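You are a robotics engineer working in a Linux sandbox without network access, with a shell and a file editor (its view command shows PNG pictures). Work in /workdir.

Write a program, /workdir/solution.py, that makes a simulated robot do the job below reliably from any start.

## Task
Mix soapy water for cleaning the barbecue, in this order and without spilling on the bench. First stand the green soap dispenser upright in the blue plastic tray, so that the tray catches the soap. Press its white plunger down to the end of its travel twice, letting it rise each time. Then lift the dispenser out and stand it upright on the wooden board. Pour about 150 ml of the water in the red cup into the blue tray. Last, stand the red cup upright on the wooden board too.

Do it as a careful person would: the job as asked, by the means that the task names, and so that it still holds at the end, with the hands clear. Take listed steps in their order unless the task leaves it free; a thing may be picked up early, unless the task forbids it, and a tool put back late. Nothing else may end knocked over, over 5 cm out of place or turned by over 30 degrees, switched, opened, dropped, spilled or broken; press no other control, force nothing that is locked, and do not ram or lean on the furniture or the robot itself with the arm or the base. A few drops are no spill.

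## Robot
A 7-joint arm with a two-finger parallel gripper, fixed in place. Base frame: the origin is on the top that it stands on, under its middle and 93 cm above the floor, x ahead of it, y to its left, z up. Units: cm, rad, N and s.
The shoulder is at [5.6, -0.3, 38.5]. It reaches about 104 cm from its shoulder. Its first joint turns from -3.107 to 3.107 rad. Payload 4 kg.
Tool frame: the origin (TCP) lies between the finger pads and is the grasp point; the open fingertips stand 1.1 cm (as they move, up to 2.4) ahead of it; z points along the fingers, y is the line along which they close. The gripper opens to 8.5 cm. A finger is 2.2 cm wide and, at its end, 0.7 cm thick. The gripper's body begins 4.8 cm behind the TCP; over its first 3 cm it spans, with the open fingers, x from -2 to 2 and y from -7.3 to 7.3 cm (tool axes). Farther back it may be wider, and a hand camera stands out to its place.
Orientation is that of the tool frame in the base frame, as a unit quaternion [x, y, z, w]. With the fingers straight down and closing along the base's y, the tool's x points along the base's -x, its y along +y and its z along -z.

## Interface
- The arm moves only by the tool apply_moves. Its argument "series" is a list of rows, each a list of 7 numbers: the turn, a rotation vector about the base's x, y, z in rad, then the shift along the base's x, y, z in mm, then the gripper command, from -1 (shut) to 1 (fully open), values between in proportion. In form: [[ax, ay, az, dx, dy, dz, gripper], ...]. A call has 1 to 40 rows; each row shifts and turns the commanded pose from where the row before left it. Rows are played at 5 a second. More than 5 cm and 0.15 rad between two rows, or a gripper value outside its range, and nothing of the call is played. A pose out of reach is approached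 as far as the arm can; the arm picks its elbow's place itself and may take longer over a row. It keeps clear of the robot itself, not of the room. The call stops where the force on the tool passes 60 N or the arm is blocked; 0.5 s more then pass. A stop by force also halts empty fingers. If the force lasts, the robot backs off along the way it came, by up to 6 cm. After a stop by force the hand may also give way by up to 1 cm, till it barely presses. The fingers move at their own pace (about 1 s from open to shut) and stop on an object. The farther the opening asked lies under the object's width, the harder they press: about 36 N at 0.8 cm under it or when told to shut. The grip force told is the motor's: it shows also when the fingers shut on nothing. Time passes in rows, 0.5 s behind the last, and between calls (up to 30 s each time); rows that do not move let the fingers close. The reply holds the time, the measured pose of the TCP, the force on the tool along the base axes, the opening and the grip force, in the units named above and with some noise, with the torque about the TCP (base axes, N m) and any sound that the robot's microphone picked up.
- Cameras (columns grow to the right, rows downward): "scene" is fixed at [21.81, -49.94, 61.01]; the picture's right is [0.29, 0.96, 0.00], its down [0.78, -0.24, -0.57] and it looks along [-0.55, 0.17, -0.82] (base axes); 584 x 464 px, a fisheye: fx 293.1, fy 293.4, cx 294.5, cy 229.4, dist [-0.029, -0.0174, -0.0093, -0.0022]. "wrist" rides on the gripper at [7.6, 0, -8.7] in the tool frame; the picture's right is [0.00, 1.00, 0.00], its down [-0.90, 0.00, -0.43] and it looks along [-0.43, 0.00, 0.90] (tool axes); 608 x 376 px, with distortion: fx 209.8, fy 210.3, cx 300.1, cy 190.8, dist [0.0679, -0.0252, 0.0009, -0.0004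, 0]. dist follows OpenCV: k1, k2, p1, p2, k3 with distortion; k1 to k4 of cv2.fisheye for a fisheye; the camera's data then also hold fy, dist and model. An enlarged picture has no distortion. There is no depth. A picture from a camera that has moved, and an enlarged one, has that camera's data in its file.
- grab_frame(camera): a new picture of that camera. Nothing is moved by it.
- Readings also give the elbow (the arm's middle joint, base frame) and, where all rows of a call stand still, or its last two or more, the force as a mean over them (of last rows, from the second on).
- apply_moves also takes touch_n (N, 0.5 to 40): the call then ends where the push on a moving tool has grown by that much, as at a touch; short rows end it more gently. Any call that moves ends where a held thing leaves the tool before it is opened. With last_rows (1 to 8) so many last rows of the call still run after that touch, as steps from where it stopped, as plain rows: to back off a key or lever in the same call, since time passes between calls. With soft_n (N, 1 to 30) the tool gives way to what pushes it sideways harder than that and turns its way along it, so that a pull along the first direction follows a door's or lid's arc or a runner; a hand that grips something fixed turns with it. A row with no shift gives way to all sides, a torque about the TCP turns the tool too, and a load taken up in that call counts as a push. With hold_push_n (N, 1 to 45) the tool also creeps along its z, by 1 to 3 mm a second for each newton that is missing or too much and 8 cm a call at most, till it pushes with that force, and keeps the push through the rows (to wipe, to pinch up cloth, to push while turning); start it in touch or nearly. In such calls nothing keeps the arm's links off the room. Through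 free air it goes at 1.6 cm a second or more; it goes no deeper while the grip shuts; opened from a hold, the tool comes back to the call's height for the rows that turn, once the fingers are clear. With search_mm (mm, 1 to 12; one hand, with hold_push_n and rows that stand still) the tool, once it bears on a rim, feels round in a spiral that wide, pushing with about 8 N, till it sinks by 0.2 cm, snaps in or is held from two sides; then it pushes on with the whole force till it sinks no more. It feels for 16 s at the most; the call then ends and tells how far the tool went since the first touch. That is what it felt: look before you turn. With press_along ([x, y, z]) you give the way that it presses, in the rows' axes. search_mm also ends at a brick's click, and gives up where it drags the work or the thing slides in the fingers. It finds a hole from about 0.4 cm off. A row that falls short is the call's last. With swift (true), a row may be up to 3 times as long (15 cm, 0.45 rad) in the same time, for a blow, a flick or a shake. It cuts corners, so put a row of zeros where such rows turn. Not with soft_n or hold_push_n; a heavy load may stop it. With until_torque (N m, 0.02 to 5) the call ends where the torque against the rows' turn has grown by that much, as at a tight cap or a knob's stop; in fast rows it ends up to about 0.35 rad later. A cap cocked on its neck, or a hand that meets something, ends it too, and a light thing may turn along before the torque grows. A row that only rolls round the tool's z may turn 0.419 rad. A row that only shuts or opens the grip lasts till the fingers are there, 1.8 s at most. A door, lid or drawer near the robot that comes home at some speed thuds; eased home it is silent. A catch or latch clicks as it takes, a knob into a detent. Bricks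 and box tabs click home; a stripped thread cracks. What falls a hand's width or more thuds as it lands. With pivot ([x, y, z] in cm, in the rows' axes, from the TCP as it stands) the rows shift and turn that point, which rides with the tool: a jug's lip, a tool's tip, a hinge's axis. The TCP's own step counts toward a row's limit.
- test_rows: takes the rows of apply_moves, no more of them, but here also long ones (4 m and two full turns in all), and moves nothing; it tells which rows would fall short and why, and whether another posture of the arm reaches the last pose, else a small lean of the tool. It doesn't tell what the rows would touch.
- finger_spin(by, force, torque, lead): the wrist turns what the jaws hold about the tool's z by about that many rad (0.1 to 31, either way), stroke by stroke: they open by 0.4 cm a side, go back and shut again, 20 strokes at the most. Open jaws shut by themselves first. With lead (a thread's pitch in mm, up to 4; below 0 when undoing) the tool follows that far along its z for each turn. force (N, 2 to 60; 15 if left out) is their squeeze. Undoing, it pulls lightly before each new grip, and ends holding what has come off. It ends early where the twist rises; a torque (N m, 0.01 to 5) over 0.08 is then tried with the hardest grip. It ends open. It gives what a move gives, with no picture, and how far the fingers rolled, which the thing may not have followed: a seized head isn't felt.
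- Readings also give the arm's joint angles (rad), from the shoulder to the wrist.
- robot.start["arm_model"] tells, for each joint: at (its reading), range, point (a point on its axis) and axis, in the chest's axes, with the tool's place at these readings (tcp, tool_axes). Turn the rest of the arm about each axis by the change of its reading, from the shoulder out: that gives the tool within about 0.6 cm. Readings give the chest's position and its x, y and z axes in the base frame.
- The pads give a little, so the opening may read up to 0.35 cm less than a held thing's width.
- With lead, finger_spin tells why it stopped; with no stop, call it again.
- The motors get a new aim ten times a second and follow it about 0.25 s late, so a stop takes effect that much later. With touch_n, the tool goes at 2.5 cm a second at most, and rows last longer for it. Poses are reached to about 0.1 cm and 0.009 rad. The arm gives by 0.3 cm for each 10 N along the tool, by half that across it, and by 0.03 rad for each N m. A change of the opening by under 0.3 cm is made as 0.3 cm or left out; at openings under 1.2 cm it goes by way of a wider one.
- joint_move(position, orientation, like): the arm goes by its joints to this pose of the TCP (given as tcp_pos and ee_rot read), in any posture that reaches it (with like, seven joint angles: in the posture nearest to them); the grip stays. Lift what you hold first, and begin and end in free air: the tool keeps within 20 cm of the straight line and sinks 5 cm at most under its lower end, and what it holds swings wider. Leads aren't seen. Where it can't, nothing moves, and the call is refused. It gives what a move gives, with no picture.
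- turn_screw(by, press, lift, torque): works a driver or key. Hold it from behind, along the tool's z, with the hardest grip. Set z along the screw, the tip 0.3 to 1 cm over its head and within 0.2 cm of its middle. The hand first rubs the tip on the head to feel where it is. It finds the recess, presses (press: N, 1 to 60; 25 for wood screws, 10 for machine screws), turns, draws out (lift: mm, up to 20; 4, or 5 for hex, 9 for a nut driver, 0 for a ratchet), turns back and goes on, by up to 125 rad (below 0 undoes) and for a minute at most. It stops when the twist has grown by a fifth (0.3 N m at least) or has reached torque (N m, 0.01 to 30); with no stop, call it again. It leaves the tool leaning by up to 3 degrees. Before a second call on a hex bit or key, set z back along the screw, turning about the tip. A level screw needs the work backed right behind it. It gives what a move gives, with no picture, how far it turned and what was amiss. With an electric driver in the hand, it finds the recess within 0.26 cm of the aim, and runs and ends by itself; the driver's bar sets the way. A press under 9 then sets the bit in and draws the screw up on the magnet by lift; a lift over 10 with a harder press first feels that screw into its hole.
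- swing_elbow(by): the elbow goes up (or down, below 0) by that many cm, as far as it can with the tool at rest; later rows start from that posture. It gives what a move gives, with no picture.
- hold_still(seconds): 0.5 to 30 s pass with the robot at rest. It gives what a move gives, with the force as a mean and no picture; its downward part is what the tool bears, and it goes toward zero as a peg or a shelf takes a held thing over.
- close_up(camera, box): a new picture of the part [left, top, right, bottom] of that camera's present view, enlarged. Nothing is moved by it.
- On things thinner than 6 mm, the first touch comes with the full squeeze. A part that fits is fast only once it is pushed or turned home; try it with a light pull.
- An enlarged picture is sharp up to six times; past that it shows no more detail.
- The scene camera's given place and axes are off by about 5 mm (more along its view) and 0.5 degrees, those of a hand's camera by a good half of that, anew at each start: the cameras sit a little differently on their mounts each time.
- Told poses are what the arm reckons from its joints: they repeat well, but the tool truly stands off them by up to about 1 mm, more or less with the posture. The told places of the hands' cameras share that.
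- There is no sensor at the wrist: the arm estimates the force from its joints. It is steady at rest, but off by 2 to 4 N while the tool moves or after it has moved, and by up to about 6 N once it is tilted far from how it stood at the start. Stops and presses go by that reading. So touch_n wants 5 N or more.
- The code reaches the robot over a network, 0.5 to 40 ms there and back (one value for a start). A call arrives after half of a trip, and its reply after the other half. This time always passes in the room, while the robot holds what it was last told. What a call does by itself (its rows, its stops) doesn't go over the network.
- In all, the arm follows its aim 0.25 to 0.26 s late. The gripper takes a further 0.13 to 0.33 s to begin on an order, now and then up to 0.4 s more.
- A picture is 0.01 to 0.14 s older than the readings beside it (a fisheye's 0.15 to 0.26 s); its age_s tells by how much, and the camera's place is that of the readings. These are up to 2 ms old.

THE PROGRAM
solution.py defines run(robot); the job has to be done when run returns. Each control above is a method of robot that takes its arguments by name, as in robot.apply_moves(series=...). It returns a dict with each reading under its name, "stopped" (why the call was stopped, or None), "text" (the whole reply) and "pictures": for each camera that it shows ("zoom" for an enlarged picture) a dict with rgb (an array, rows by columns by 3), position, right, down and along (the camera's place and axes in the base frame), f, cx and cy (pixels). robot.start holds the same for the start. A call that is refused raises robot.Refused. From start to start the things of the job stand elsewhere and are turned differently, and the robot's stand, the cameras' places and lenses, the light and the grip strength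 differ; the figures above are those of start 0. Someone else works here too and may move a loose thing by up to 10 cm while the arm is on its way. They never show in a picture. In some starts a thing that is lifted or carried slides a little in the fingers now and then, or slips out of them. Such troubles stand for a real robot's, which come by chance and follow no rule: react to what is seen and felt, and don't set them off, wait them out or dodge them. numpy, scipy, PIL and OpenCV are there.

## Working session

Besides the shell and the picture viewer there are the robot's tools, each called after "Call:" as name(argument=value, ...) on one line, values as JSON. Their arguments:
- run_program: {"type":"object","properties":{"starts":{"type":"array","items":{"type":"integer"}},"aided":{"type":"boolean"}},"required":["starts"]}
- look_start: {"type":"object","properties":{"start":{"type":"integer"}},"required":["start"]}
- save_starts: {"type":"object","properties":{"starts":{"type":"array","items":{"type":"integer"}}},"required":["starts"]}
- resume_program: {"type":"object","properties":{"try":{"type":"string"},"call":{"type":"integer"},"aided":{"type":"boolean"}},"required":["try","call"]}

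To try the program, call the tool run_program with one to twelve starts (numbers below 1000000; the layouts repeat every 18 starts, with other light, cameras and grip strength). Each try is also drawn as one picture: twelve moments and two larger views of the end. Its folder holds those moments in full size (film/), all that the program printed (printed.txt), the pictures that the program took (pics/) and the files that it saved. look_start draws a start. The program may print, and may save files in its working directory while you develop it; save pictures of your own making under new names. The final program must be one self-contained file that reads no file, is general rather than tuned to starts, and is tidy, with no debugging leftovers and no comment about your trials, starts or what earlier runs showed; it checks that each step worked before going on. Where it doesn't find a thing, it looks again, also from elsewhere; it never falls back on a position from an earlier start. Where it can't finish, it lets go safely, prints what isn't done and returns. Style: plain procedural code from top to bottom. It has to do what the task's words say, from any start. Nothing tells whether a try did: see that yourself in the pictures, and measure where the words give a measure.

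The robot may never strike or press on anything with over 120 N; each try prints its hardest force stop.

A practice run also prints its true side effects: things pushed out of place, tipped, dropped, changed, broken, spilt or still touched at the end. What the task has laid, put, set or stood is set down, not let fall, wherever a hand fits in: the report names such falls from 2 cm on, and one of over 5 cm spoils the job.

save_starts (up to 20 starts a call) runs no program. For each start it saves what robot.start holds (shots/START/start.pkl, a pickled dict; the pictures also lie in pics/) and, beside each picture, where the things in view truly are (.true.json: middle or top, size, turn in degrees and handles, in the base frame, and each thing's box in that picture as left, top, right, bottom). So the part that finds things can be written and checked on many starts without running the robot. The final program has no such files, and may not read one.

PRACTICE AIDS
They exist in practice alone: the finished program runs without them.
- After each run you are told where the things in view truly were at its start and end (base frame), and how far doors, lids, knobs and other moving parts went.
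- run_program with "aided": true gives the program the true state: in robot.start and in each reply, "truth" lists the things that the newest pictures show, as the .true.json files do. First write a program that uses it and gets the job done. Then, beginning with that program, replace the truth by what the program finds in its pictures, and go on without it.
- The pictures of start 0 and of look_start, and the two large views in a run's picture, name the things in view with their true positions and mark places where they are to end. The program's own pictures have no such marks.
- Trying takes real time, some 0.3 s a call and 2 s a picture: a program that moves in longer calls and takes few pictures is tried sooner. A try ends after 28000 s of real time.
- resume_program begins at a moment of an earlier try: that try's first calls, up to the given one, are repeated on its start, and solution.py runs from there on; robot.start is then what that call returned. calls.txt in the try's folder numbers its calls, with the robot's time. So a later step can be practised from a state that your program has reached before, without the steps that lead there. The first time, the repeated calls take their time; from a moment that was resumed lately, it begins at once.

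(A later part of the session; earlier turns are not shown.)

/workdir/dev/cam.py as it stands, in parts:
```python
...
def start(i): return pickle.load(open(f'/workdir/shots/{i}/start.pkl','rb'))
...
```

View /workdir/pics/m.png

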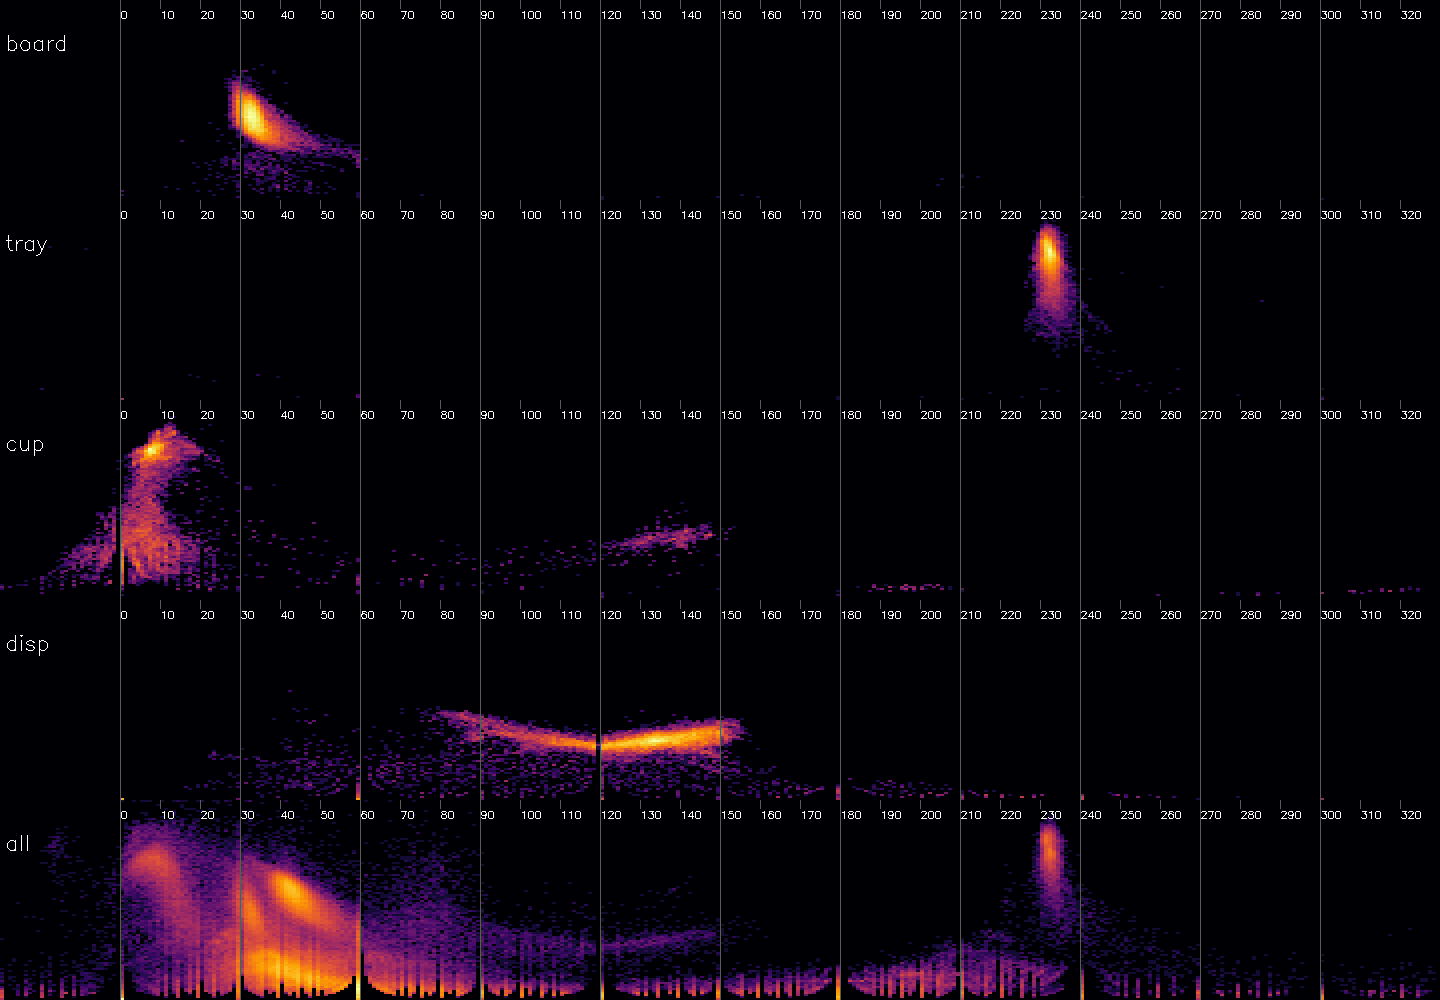

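```bash
cd /workdir; ls; ls dev; ls runs; cat dev/cam.py; cat dev/kin.py; cat dev/base.py; cat dev/mont.py
```

```text
dev
ov.py
pics
runs
shots
solution.py
start0
TH.pkl
base.py
cam.py
kin.py
mont.py
t1.py
t2.py
t3.py
t4.py
t5.py
t6.py
002_start1
003_start10
004_start17
005_start17
005_start35
006_start107
006_start125
006_start143
006_start161
006_start179
006_start197
006_start215
006_start233
006_start251
006_start53
006_start71
006_start89
007_start143
008_start71
import numpy as np, cv2, pickle, json
def project(pic,P):
    d=np.asarray(P,float)-pic['position']
    X,Y,Z=d@pic['right'],d@pic['down'],d@pic['along']
    k=pic.get('dist')
    if pic.get('model')=='fisheye':
        r=np.hypot(X,Y)+1e-9; t=np.arctan2(r,Z); t2=t*t
        s=t*(1+t2*(k[0]+t2*(k[1]+t2*(k[2]+t2*k[3]))))/r
        x,y=X*s,Y*s; ok=t<1.1
    else:
        x,y=X/np.maximum(Z,1e-3),Y/np.maximum(Z,1e-3); ok=Z>0.5
        if k is not None:
            r2=x*x+y*y; ok=ok&(r2<3.0); s=1+k[0]*r2+k[1]*r2*r2
            x,y=x*s+2*k[2]*x*y+k[3]*(r2+2*x*x),y*s+k[2]*(r2+2*y*y)+2*k[3]*x*y
    return np.stack([pic['cx']+pic['f']*x,pic['cy']+pic.get('fy',pic['f'])*y],-1),ok
def rays(pic,uv):
    uv=np.asarray(uv,float).reshape(-1,1,2)
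    K=np.array([[pic['f'],0,pic['cx']],[0,pic.get('fy',pic['f']),pic['cy']],[0,0,1]])
    if pic.get('model')=='fisheye': n=cv2.fisheye.undistortPoints(uv,K,np.array(pic['dist']))
    else: n=cv2.undistortPoints(uv,K,np.array(pic.get('dist',np.zeros(5))))
    n=n.reshape(-1,2)
    d=n[:,:1]*pic['right']+n[:,1:]*pic['down']+pic['along']
    return d/np.linalg.norm(d,axis=1,keepdims=True)
def onplane(pic,uv,z=0):
    d=rays(pic,uv); return pic['position']+d*((z-pic['position'][2])/d[:,2:])
def ortho(pic,z,x0,x1,y0,y1,res):
    X,Y=np.meshgrid(np.arange(x0,x1,res),np.arange(y1,y0,-res))
    uv,ok=project(pic,np.stack([X,Y,X*0+z],-1))
    uv[~ok]=-10
    return cv2.remap(pic['rgb'],uv[...,0].astype('f4'),uv[...,1].astype('f4'),cv2.INTER_LINEAR)
def start(i): return pickle.load(open(f'/workdir/shots/{i}/start.pkl','rb'))
def things(i):
    th={}
    for c in ['scene','wrist']:
        for t in json.load(open(f'/workdir/shots/{i}/pics/000_{c}.true.json'))['things']: th[t['name']]=t
    return th
import numpy as np
from scipy.spatial.transform import Rotation as Rot
class Arm:
    def __init__(s,st):
        m=st['arm_model']; c=np.array(st['chest position'])
        s.at=np.array(m['at']); s.P=np.array(m['point'])+c; s.A=np.array(m['axis']); s.A/=np.linalg.norm(s.A,axis=1,keepdims=True)
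        s.tcp=np.array(m['tcp'])+c; s.R=np.array(m['tool_axes']).T; s.rng=np.array(m['range'])
    def fk(s,q):
        R=np.eye(3); t=np.zeros(3); Ps=[];As=[]
        for i in range(7):
            p=R@s.P[i]+t; a=R@s.A[i]; Ps.append(p); As.append(a)
            Ri=Rot.from_rotvec(a*(q[i]-s.at[i])).as_matrix(); R=Ri@R; t=Ri@(t-p)+p
        return R@s.tcp+t,R@s.R,np.array(Ps),np.array(As)
    def step(s,q,p,Rt,W=None):
        for it in range(10):
            x,R,P,A=s.fk(q)
            J=np.vstack([np.cross(A,x-P).T/100,A.T]); e=np.r_[(p-x)/100,Rot.from_matrix(Rt@R.T).as_rotvec()]
            q=q+J.T@np.linalg.solve(J@J.T+1e-5*np.eye(6),e)
            if np.abs(e).max()<1e-5: break
        return q
import numpy as np, cv2, pickle
from scipy.spatial.transform import Rotation as Rot
def tool_R(az, dip, roll=0.0):
    z=np.array([np.cos(az)*np.cos(dip),np.sin(az)*np.cos(dip),-np.sin(dip)])
    x=np.array([np.cos(az)*np.sin(dip),np.sin(az)*np.sin(dip),np.cos(dip)])
    R=np.column_stack([x,np.cross(z,x),z])
    return R@Rot.from_rotvec([0,0,roll]).as_matrix()
S={}
LOG=[]
def note(r,tag=''):
    S['r']=r
    if 'tcp_pos' in r:
        S['p']=np.array(r['tcp_pos']); S['R']=Rot.from_quat(r['ee_rot']).as_matrix()
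    LOG.append((tag,r))
    return r
def rows_to(p,R,g,step=4.0,turn=0.12):
    d=np.array(p,float)-S['p']; w=Rot.from_matrix(R@S['R'].T).as_rotvec()
    n=max(1,int(np.ceil(max(np.linalg.norm(d)/step,np.linalg.norm(w)/turn))))
    return [[*map(float,w/n),*map(float,d*10/n),g]]*n
def go(robot,p,R,g=1,step=4.0,turn=0.12,**k):
    rows=rows_to(p,R,g,step,turn)
    for i in range(0,len(rows),40):
        r=note(robot.apply_moves(series=rows[i:i+40],**k),'move')
    print('go',np.round(p,2),'->',r['tcp_pos'],'rot err %.4f'%Rot.from_matrix(R@S['R'].T).magnitude(),r['stopped'],r['joint angles'],r['wrist_force'],r['width'],r['grip_force'],list(r.get('pictures',{})))
    return r
def proj(pic,P):
    d=np.atleast_2d(P)-pic['position']
    x=d@pic['right']/(d@pic['along']); y=d@pic['down']/(d@pic['along'])
    if pic.get('model')=='radial':
        k=pic['dist']; r2=x*x+y*y; s=1+k[0]*r2+k[1]*r2*r2
        x,y=x*s+2*k[2]*x*y+k[3]*(r2+2*x*x),y*s+k[2]*(r2+2*y*y)+2*k[3]*x*y
    return np.stack([pic['cx']+pic['f']*x,pic['cy']+pic.get('fy',pic['f'])*y],-1)
def zoom(robot,P,half,tag):
    pic=note(robot.grab_frame(camera='wrist'),tag)['pictures']['wrist']
    u,v=proj(pic,P)[0]
    return note(robot.close_up(camera='wrist',box=[int(max(0,u-half)),int(max(0,v-half)),int(min(607,u+half)),int(min(375,v+half))]),tag+'_z')
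def dump():
    pickle.dump(LOG,open('log.pkl','wb'))
def truth(r,name):
    return [t for t in r['truth'] if t['name']==name][0]
import sys,cv2,numpy as np
out=sys.argv[1]; cols=int(sys.argv[2]); ims=[cv2.imread(f) for f in sys.argv[3:]]
h=max(i.shape[0] for i in ims); w=max(i.shape[1] for i in ims)
rows=(len(ims)+cols-1)//cols
M=np.zeros((rows*h,cols*w,3),np.uint8)
for k,i in enumerate(ims):
    y,x=k//cols*h,k%cols*w
    M[y:y+i.shape[0],x:x+i.shape[1]]=i
    cv2.putText(M,'/'.join(sys.argv[3+k].split('/')[-3::2]),(x+3,y+14),0,0.45,(255,0,255),1)
cv2.imwrite(out,M)
```

View /workdir/start0/pics/000_scene.png

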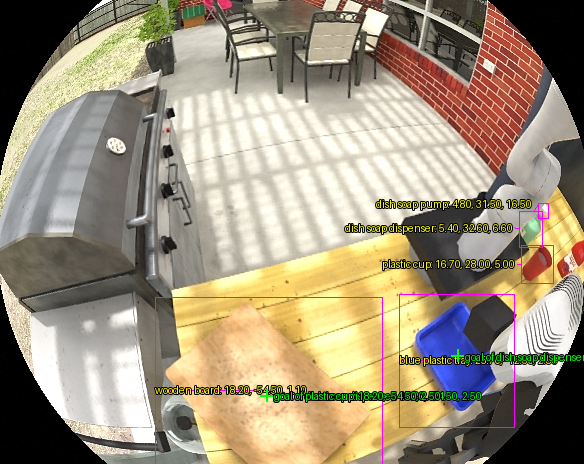

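View /workdir/start0/pics/000_wrist.png

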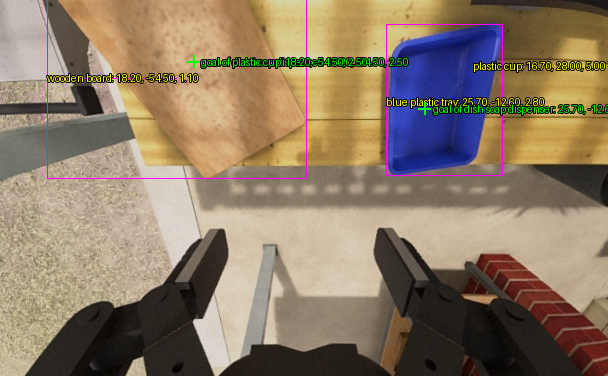

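```bash
cd /workdir; python dev/mont.py /tmp/m1.png 3 $(for i in 18 19 20 21 22 23 24 25 26; do echo shots/$i/pics/000_scene.png; done); python dev/mont.py /tmp/m2.png 3 $(for i in 27 28 29 30 31 32 33 34 35; do echo shots/$i/pics/000_scene.png; done); python - <<'E'
import pickle,numpy as np
TH=pickle.load(open('dev/TH.pkl','rb'))
for L in range(18):
    t=TH[L]
    print(L,{k.split()[-1]:(v.get('middle') or v.get('top'),v.get('turn')) for k,v in t.items() if 'pump' not in k})
print(TH[0])
E
```

```text
0 {'dispenser': (None, None), 'tray': (None, None), 'board': (None, None), 'cup': (None, None)}
1 {'dispenser': (None, None), 'tray': (None, None), 'board': (None, None), 'cup': (None, None), 'liquid': (None, None)}
2 {'dispenser': (None, None), 'tray': (None, None), 'board': (None, None), 'cup': (None, None), 'liquid': (None, None)}
3 {'dispenser': (None, None), 'tray': (None, None), 'board': (None, None), 'cup': (None, None), 'liquid': (None, None)}
4 {'dispenser': (None, None), 'tray': (None, None), 'board': (None, None), 'cup': (None, None), 'liquid': (None, None)}
5 {'dispenser': (None, None), 'tray': (None, None), 'board': (None, None), 'cup': (None, None), 'liquid': (None, None)}
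6 {'dispenser': (None, None), 'tray': (None, None), 'board': (None, None), 'cup': (None, None)}
7 {'dispenser': (None, None), 'tray': (None, None), 'board': (None, None), 'cup': (None, None), 'liquid': (None, None)}
8 {'dispenser': (None, None), 'tray': (None, None), 'board': (None, None), 'cup': (None, None), 'liquid': (None, None)}
9 {'dispenser': (None, None), 'tray': (None, None), 'board': (None, None), 'cup': (None, None), 'liquid': (None, None)}
10 {'dispenser': (None, None), 'tray': (None, None), 'board': (None, None), 'cup': (None, None)}
11 {'dispenser': (None, None), 'tray': (None, None), 'board': (None, None), 'cup': (None, None), 'liquid': (None, None)}
12 {'dispenser': (None, None), 'tray': (None, None), 'board': (None, None), 'cup': (None, None)}
13 {'dispenser': (None, None), 'tray': (None, None), 'board': (None, None), 'cup': (None, None)}
14 {'dispenser': (None, None), 'tray': (None, None), 'board': (None, None), 'cup': (None, None), 'liquid': (None, None)}
15 {'dispenser': (None, None), 'tray': (None, None), 'board': (None, None), 'cup': (None, None)}
16 {'dispenser': (None, None), 'tray': (None, None), 'board': (None, None), 'cup': (None, None), 'liquid': (None, None)}
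17 {'dispenser': (None, None), 'tray': (None, None), 'board': (None, None), 'cup': (None, None)}
{'dish soap dispenser': {'name': 'dish soap dispenser', 'centre': [5.4, 32.6, 6.6], 'size': [7.6, 7.6, 13.2], 'yaw': -31.0, 'tilt': 0, 'foot_top_z': [0.0, 13.2]}, 'blue plastic tray': {'name': 'blue plastic tray', 'centre': [25.7, -12.6, 2.8], 'size': [21.0, 15.0, 5.5], 'yaw': -171.0, 'tilt': 0, 'foot_top_z': [0.0, 5.5], 'box': [388, 98, 473, 201]}, 'dish soap pump': {'name': 'dish soap pump', 'centre': [4.8, 31.5, 16.5], 'handles': [[5.4, 32.6, 17.6]], 'moves': 'slides', 'axis': [0.0, 0.0, -1.0], 'now': -0.0, 'shut_open': [0.0, 1.3]}, 'wooden board': {'name': 'wooden board', 'centre': [18.2, -54.5, 1.1], 'size': [36.0, 25.0, 2.2], 'yaw': -151.0, 'tilt': 0, 'foot_top_z': [0.0, 2.2], 'box': [145, -4, 327, 202]}, 'plastic cup': {'name': 'plastic cup', 'centre': [16.7, 28.0, 5.0], 'size': [7.4, 7.2, 10.0], 'yaw': 10.0, 'tilt': 0, 'foot_top_z': [0.0, 10.0], 'box': [588, 96, 637, 136]}}
```

View /tmp/m1.png

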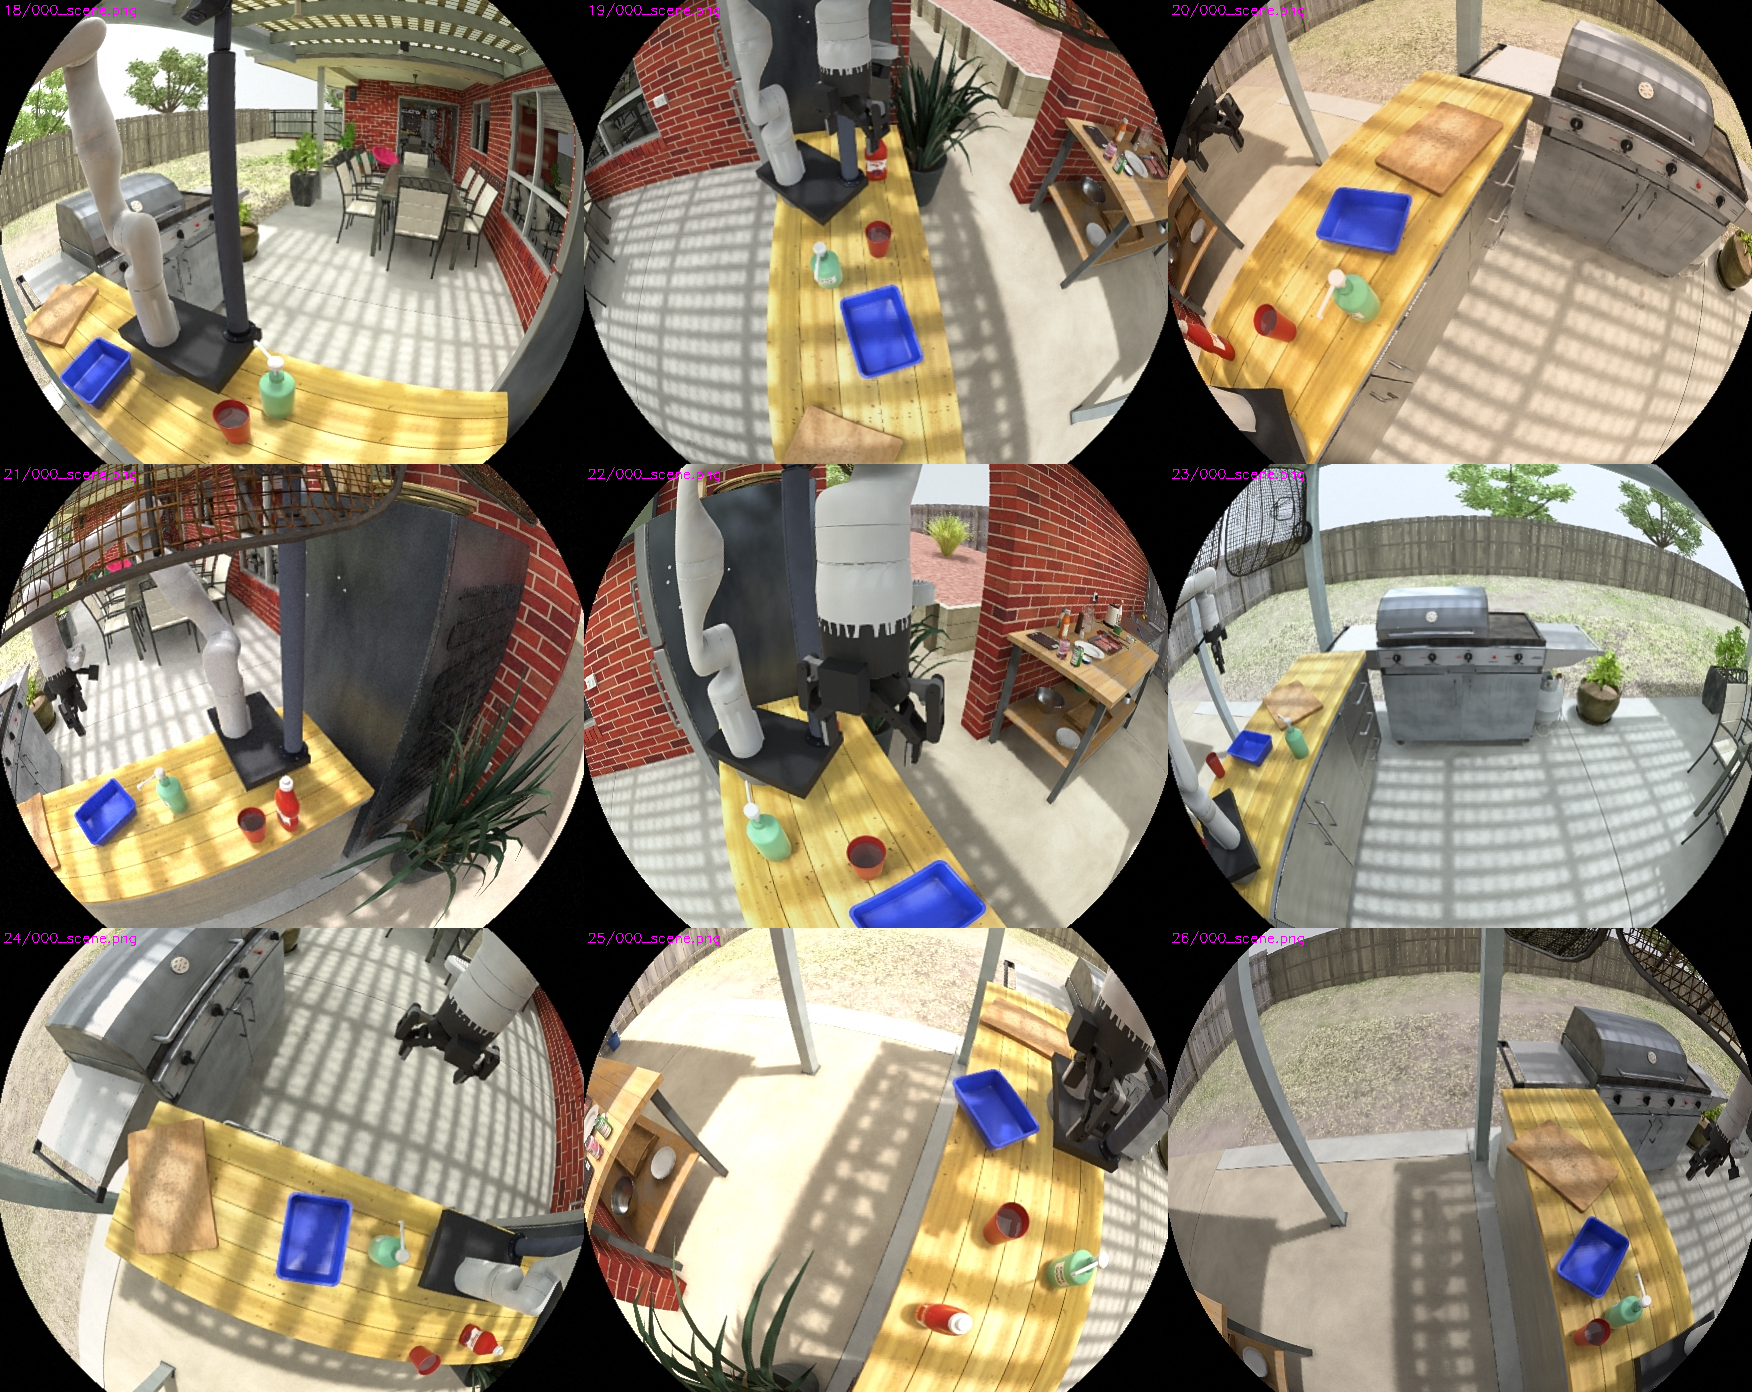

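View /tmp/m2.png

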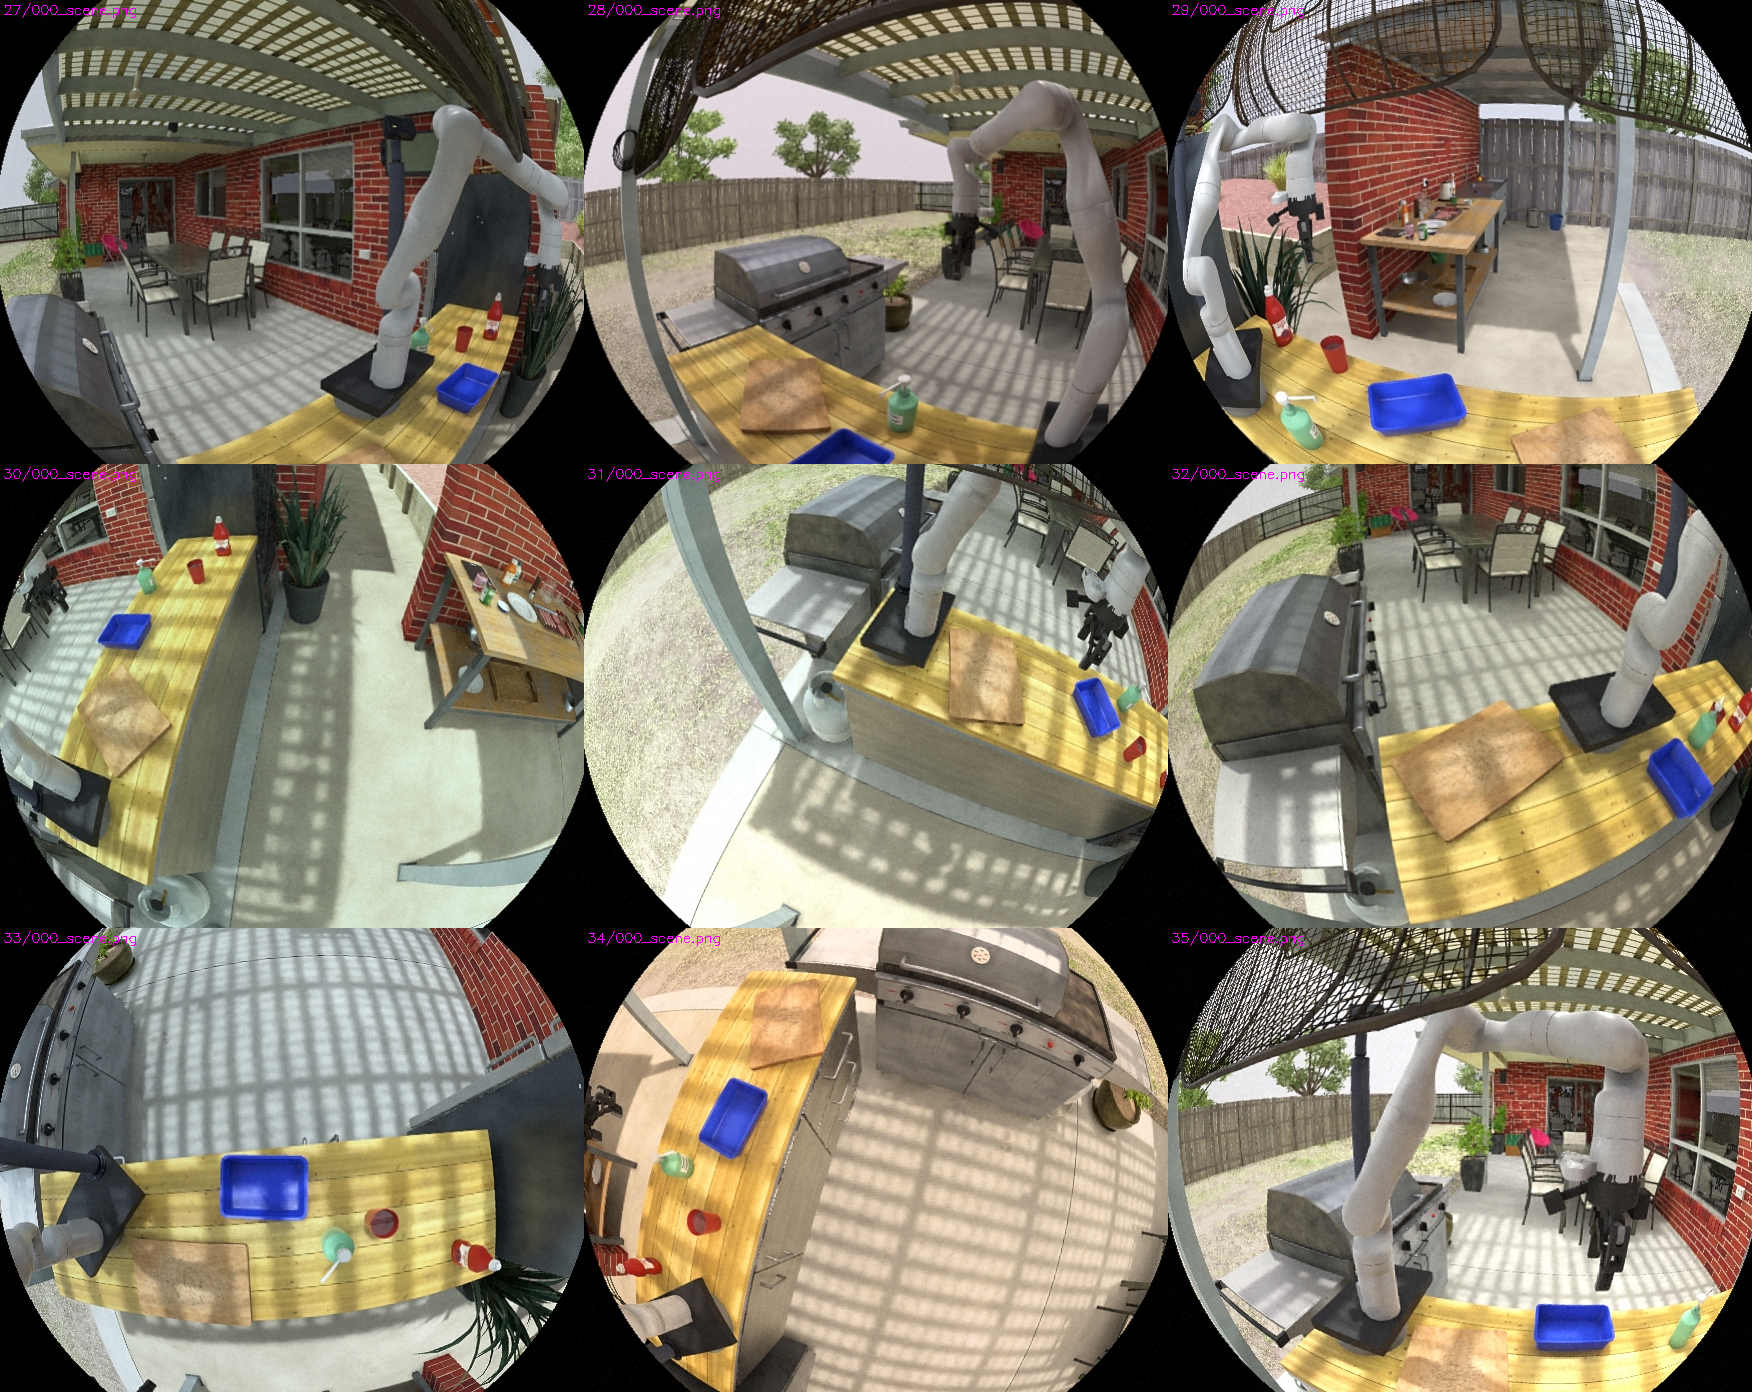

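```bash
cd /workdir; python - <<'E'
import pickle,numpy as np
TH=pickle.load(open('dev/TH.pkl','rb'))
for L in range(18):
    t=TH[L]
    s=''
    for k in ['dish soap dispenser','plastic cup','blue plastic tray','wooden board','washing-up liquid']:
        if k in t:
            c=t[k]['centre']; s+='%s (%6.1f,%6.1f) r%3.0f az%5.0f yaw%5.0f | '%(k.split()[-1][:4],c[0],c[1],np.hypot(c[0]-6,c[1]),np.degrees(np.arctan2(c[1],c[0]-6)),t[k]['yaw'])
    print('%2d'%L,s)
import sys; sys.path.insert(0,'dev')
import cam
st=cam.start(18)
print(st.keys()); print(st['arm_model']); print(st['text'])
E
```

```text
 0 disp (   5.4,  32.6) r 33 az   91 yaw  -31 | cup (  16.7,  28.0) r 30 az   69 yaw   10 | tray (  25.7, -12.6) r 23 az  -33 yaw -171 | boar (  18.2, -54.5) r 56 az  -77 yaw -151 | 
 1 disp (  21.1,  31.6) r 35 az   64 yaw  127 | cup (   5.1,  36.8) r 37 az   91 yaw  118 | tray (  25.2,  53.4) r 57 az   70 yaw -124 | boar (  64.8,  69.2) r 91 az   50 yaw   18 | liqu ( -18.3,  17.0) r 30 az  145 yaw  135 | 
 2 disp (  28.8, -34.6) r 41 az  -57 yaw -128 | cup (  27.2, -13.0) r 25 az  -32 yaw   14 | tray (  49.1, -39.0) r 58 az  -42 yaw   62 | boar (  72.8, -65.4) r 93 az  -44 yaw  -51 | liqu (  24.6,  10.7) r 21 az   30 yaw   45 | 
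 3 disp (  32.7,  12.1) r 29 az   24 yaw  105 | cup (  15.0,  31.7) r 33 az   74 yaw  -56 | tray (  58.2,   8.8) r 53 az   10 yaw -153 | boar ( 102.3,   8.3) r 97 az    5 yaw  -78 | liqu (   5.0,  32.3) r 32 az   92 yaw   90 | 
 4 disp (  24.2,  18.8) r 26 az   46 yaw  -44 | cup (  20.0,  40.0) r 42 az   71 yaw   -8 | tray (  28.1,  53.3) r 58 az   67 yaw  -38 | boar (  57.6,  72.7) r 89 az   55 yaw  -88 | liqu ( -16.5,  11.8) r 25 az  152 yaw  135 | 
 5 disp (  46.4,  30.5) r 51 az   37 yaw -164 | cup (   4.9,  45.9) r 46 az   91 yaw   33 | tray (  25.5,  46.9) r 51 az   67 yaw  128 | boar (  54.4,  69.1) r 84 az   55 yaw   94 | liqu ( -16.1,  12.2) r 25 az  151 yaw  135 | 
 6 disp (   5.7, -24.3) r 24 az  -91 yaw  -68 | cup (  33.7,   1.1) r 28 az    2 yaw  -74 | tray (   8.9, -42.6) r 43 az  -86 yaw   11 | boar (  11.0, -84.4) r 85 az  -87 yaw -150 | 
 7 disp (   1.9,  49.2) r 49 az   95 yaw  119 | cup (  21.1,  44.0) r 47 az   71 yaw  -91 | tray (  28.1,  13.7) r 26 az   32 yaw  132 | boar (  17.3, -35.9) r 38 az  -73 yaw  167 | liqu (  28.5,  65.0) r 69 az   71 yaw    0 | 
 8 disp (  26.9,  21.1) r 30 az   45 yaw   90 | cup (  23.9,  32.3) r 37 az   61 yaw  -36 | tray (  45.9,  25.1) r 47 az   32 yaw  134 | boar (  84.1,  22.6) r 81 az   16 yaw   34 | liqu ( -14.7,  25.0) r 32 az  130 yaw   90 | 
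 9 disp (   0.6,  33.3) r 34 az   99 yaw   52 | cup (  14.9,  49.5) r 50 az   80 yaw  111 | tray (  28.0,  19.1) r 29 az   41 yaw -100 | boar (  21.2, -37.8) r 41 az  -68 yaw   70 | liqu (  25.0,  66.9) r 70 az   74 yaw    0 | 
10 disp (  47.9,   0.1) r 42 az    0 yaw  166 | cup (  32.8,  29.9) r 40 az   48 yaw  -69 | tray (  49.1,  24.6) r 50 az   30 yaw   89 | boar (  82.8,  11.6) r 78 az    9 yaw  140 | 
11 disp (  23.1, -19.7) r 26 az  -49 yaw   83 | cup (  37.2,   6.4) r 32 az   12 yaw   88 | tray (  52.3, -19.0) r 50 az  -22 yaw  168 | boar (  73.5, -58.2) r 89 az  -41 yaw -108 | liqu (  18.7,  25.7) r 29 az   64 yaw   45 | 
12 disp (  98.8,  14.6) r 94 az    9 yaw   12 | cup ( 104.2,  -9.8) r 99 az   -6 yaw  -20 | tray (  68.8,  10.6) r 64 az   10 yaw  -91 | boar (  34.0,  -3.0) r 28 az   -6 yaw   56 | 
13 disp (  95.8,  15.3) r 91 az   10 yaw   31 | cup (  99.4,  -7.2) r 94 az   -4 yaw   27 | tray (  76.9,   3.9) r 71 az    3 yaw  127 | boar (  31.0,  -1.1) r 25 az   -3 yaw  108 | 
14 disp (  20.2,  34.2) r 37 az   67 yaw -167 | cup (  18.5,  45.7) r 47 az   75 yaw   62 | tray (  28.9,  13.7) r 27 az   31 yaw -175 | boar (   3.2, -36.3) r 36 az  -94 yaw  111 | liqu (  25.0,  65.2) r 68 az   74 yaw    0 | 
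15 disp (  58.3,  44.4) r 69 az   40 yaw    2 | cup (  63.5,  55.7) r 80 az   44 yaw   73 | tray (  35.0,  43.9) r 53 az   57 yaw -141 | boar (  35.5,   7.9) r 31 az   15 yaw -139 | 
16 disp (  46.2, -18.0) r 44 az  -24 yaw  -17 | cup (  25.7, -21.3) r 29 az  -47 yaw  -45 | tray (  49.8, -41.8) r 61 az  -44 yaw  126 | boar (  76.9, -69.3) r 99 az  -44 yaw  161 | liqu (  23.3,  12.0) r 21 az   35 yaw   45 | 
17 disp (  90.1,   2.2) r 84 az    1 yaw  119 | cup (  95.5, -13.7) r 91 az   -9 yaw  130 | tray (  55.3,  10.4) r 50 az   12 yaw -179 | boar (  27.8, -10.5) r 24 az  -26 yaw  -80 | 
dict_keys(['stopped', 'text', 'clock', 'tcp_pos', 'ee_rot', 'wrist_force', 'moment', 'width', 'grip_force', 'joint angles', 'elbow', 'chest position', 'chest axes', 'pictures', 'arm_model'])
{'at': [0.09529, 0.25691, 0.41993, 1.64113, -0.10873, 1.26711, -2.79637], 'range': [[-3.05433, 3.05433], [-2.19911, 2.19911], [-3.05433, 3.05433], [0.03491, 2.53073], [-3.05433, 3.05433], [-2.04204, 2.04204], [-3.05433, 3.05433]], 'point': [[6.0, 0.0, -12.83], [6.05, -0.54, 0.0], [11.43, -0.66, 20.35], [16.95, 0.45, 40.63], [35.86, -5.67, 34.33], [45.38, -9.07, 31.16], [45.38, -9.06, 14.41]], 'axis': [[0.0, 0.0, 1.0], [-0.0952, 0.9955, 0.0], [-0.2529, -0.0242, -0.9672], [0.3056, 0.9465, -0.1036], [-0.8979, 0.3227, 0.2993], [0.3382, 0.9411, -0.0001], [0.0003, 0.0, 1.0]], 'slides': [False, False, False, False, False, False, False], 'tcp': [45.37, -9.06, 0.21], 'tool_axes': [[-1.0, -0.0003, 0.0003], [-0.0003, 1.0, 0.0], [-0.0003, 0.0, -1.0]]}
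clock: 0.0
tcp_pos: [45.37, -9.06, 38.66]
ee_rot: [0.0, 1.0, 0.0, 0.0]
wrist_force: [0.0, 0.0, 0.0]
moment: [0.0, 0.0, 0.0]
width: 8.51
grip_force: 0.0
joint angles: [0.096, 0.257, 0.421, 1.641, -0.108, 1.267, -2.796]
elbow: [16.89, 0.5, 79.09]
chest position: [-0.0, 0.01, 38.47]
chest axes: [[1.0, 0.0, 0.0], [0.0, 1.0, 0.0], [0.0, 0.0, 1.0]]
```

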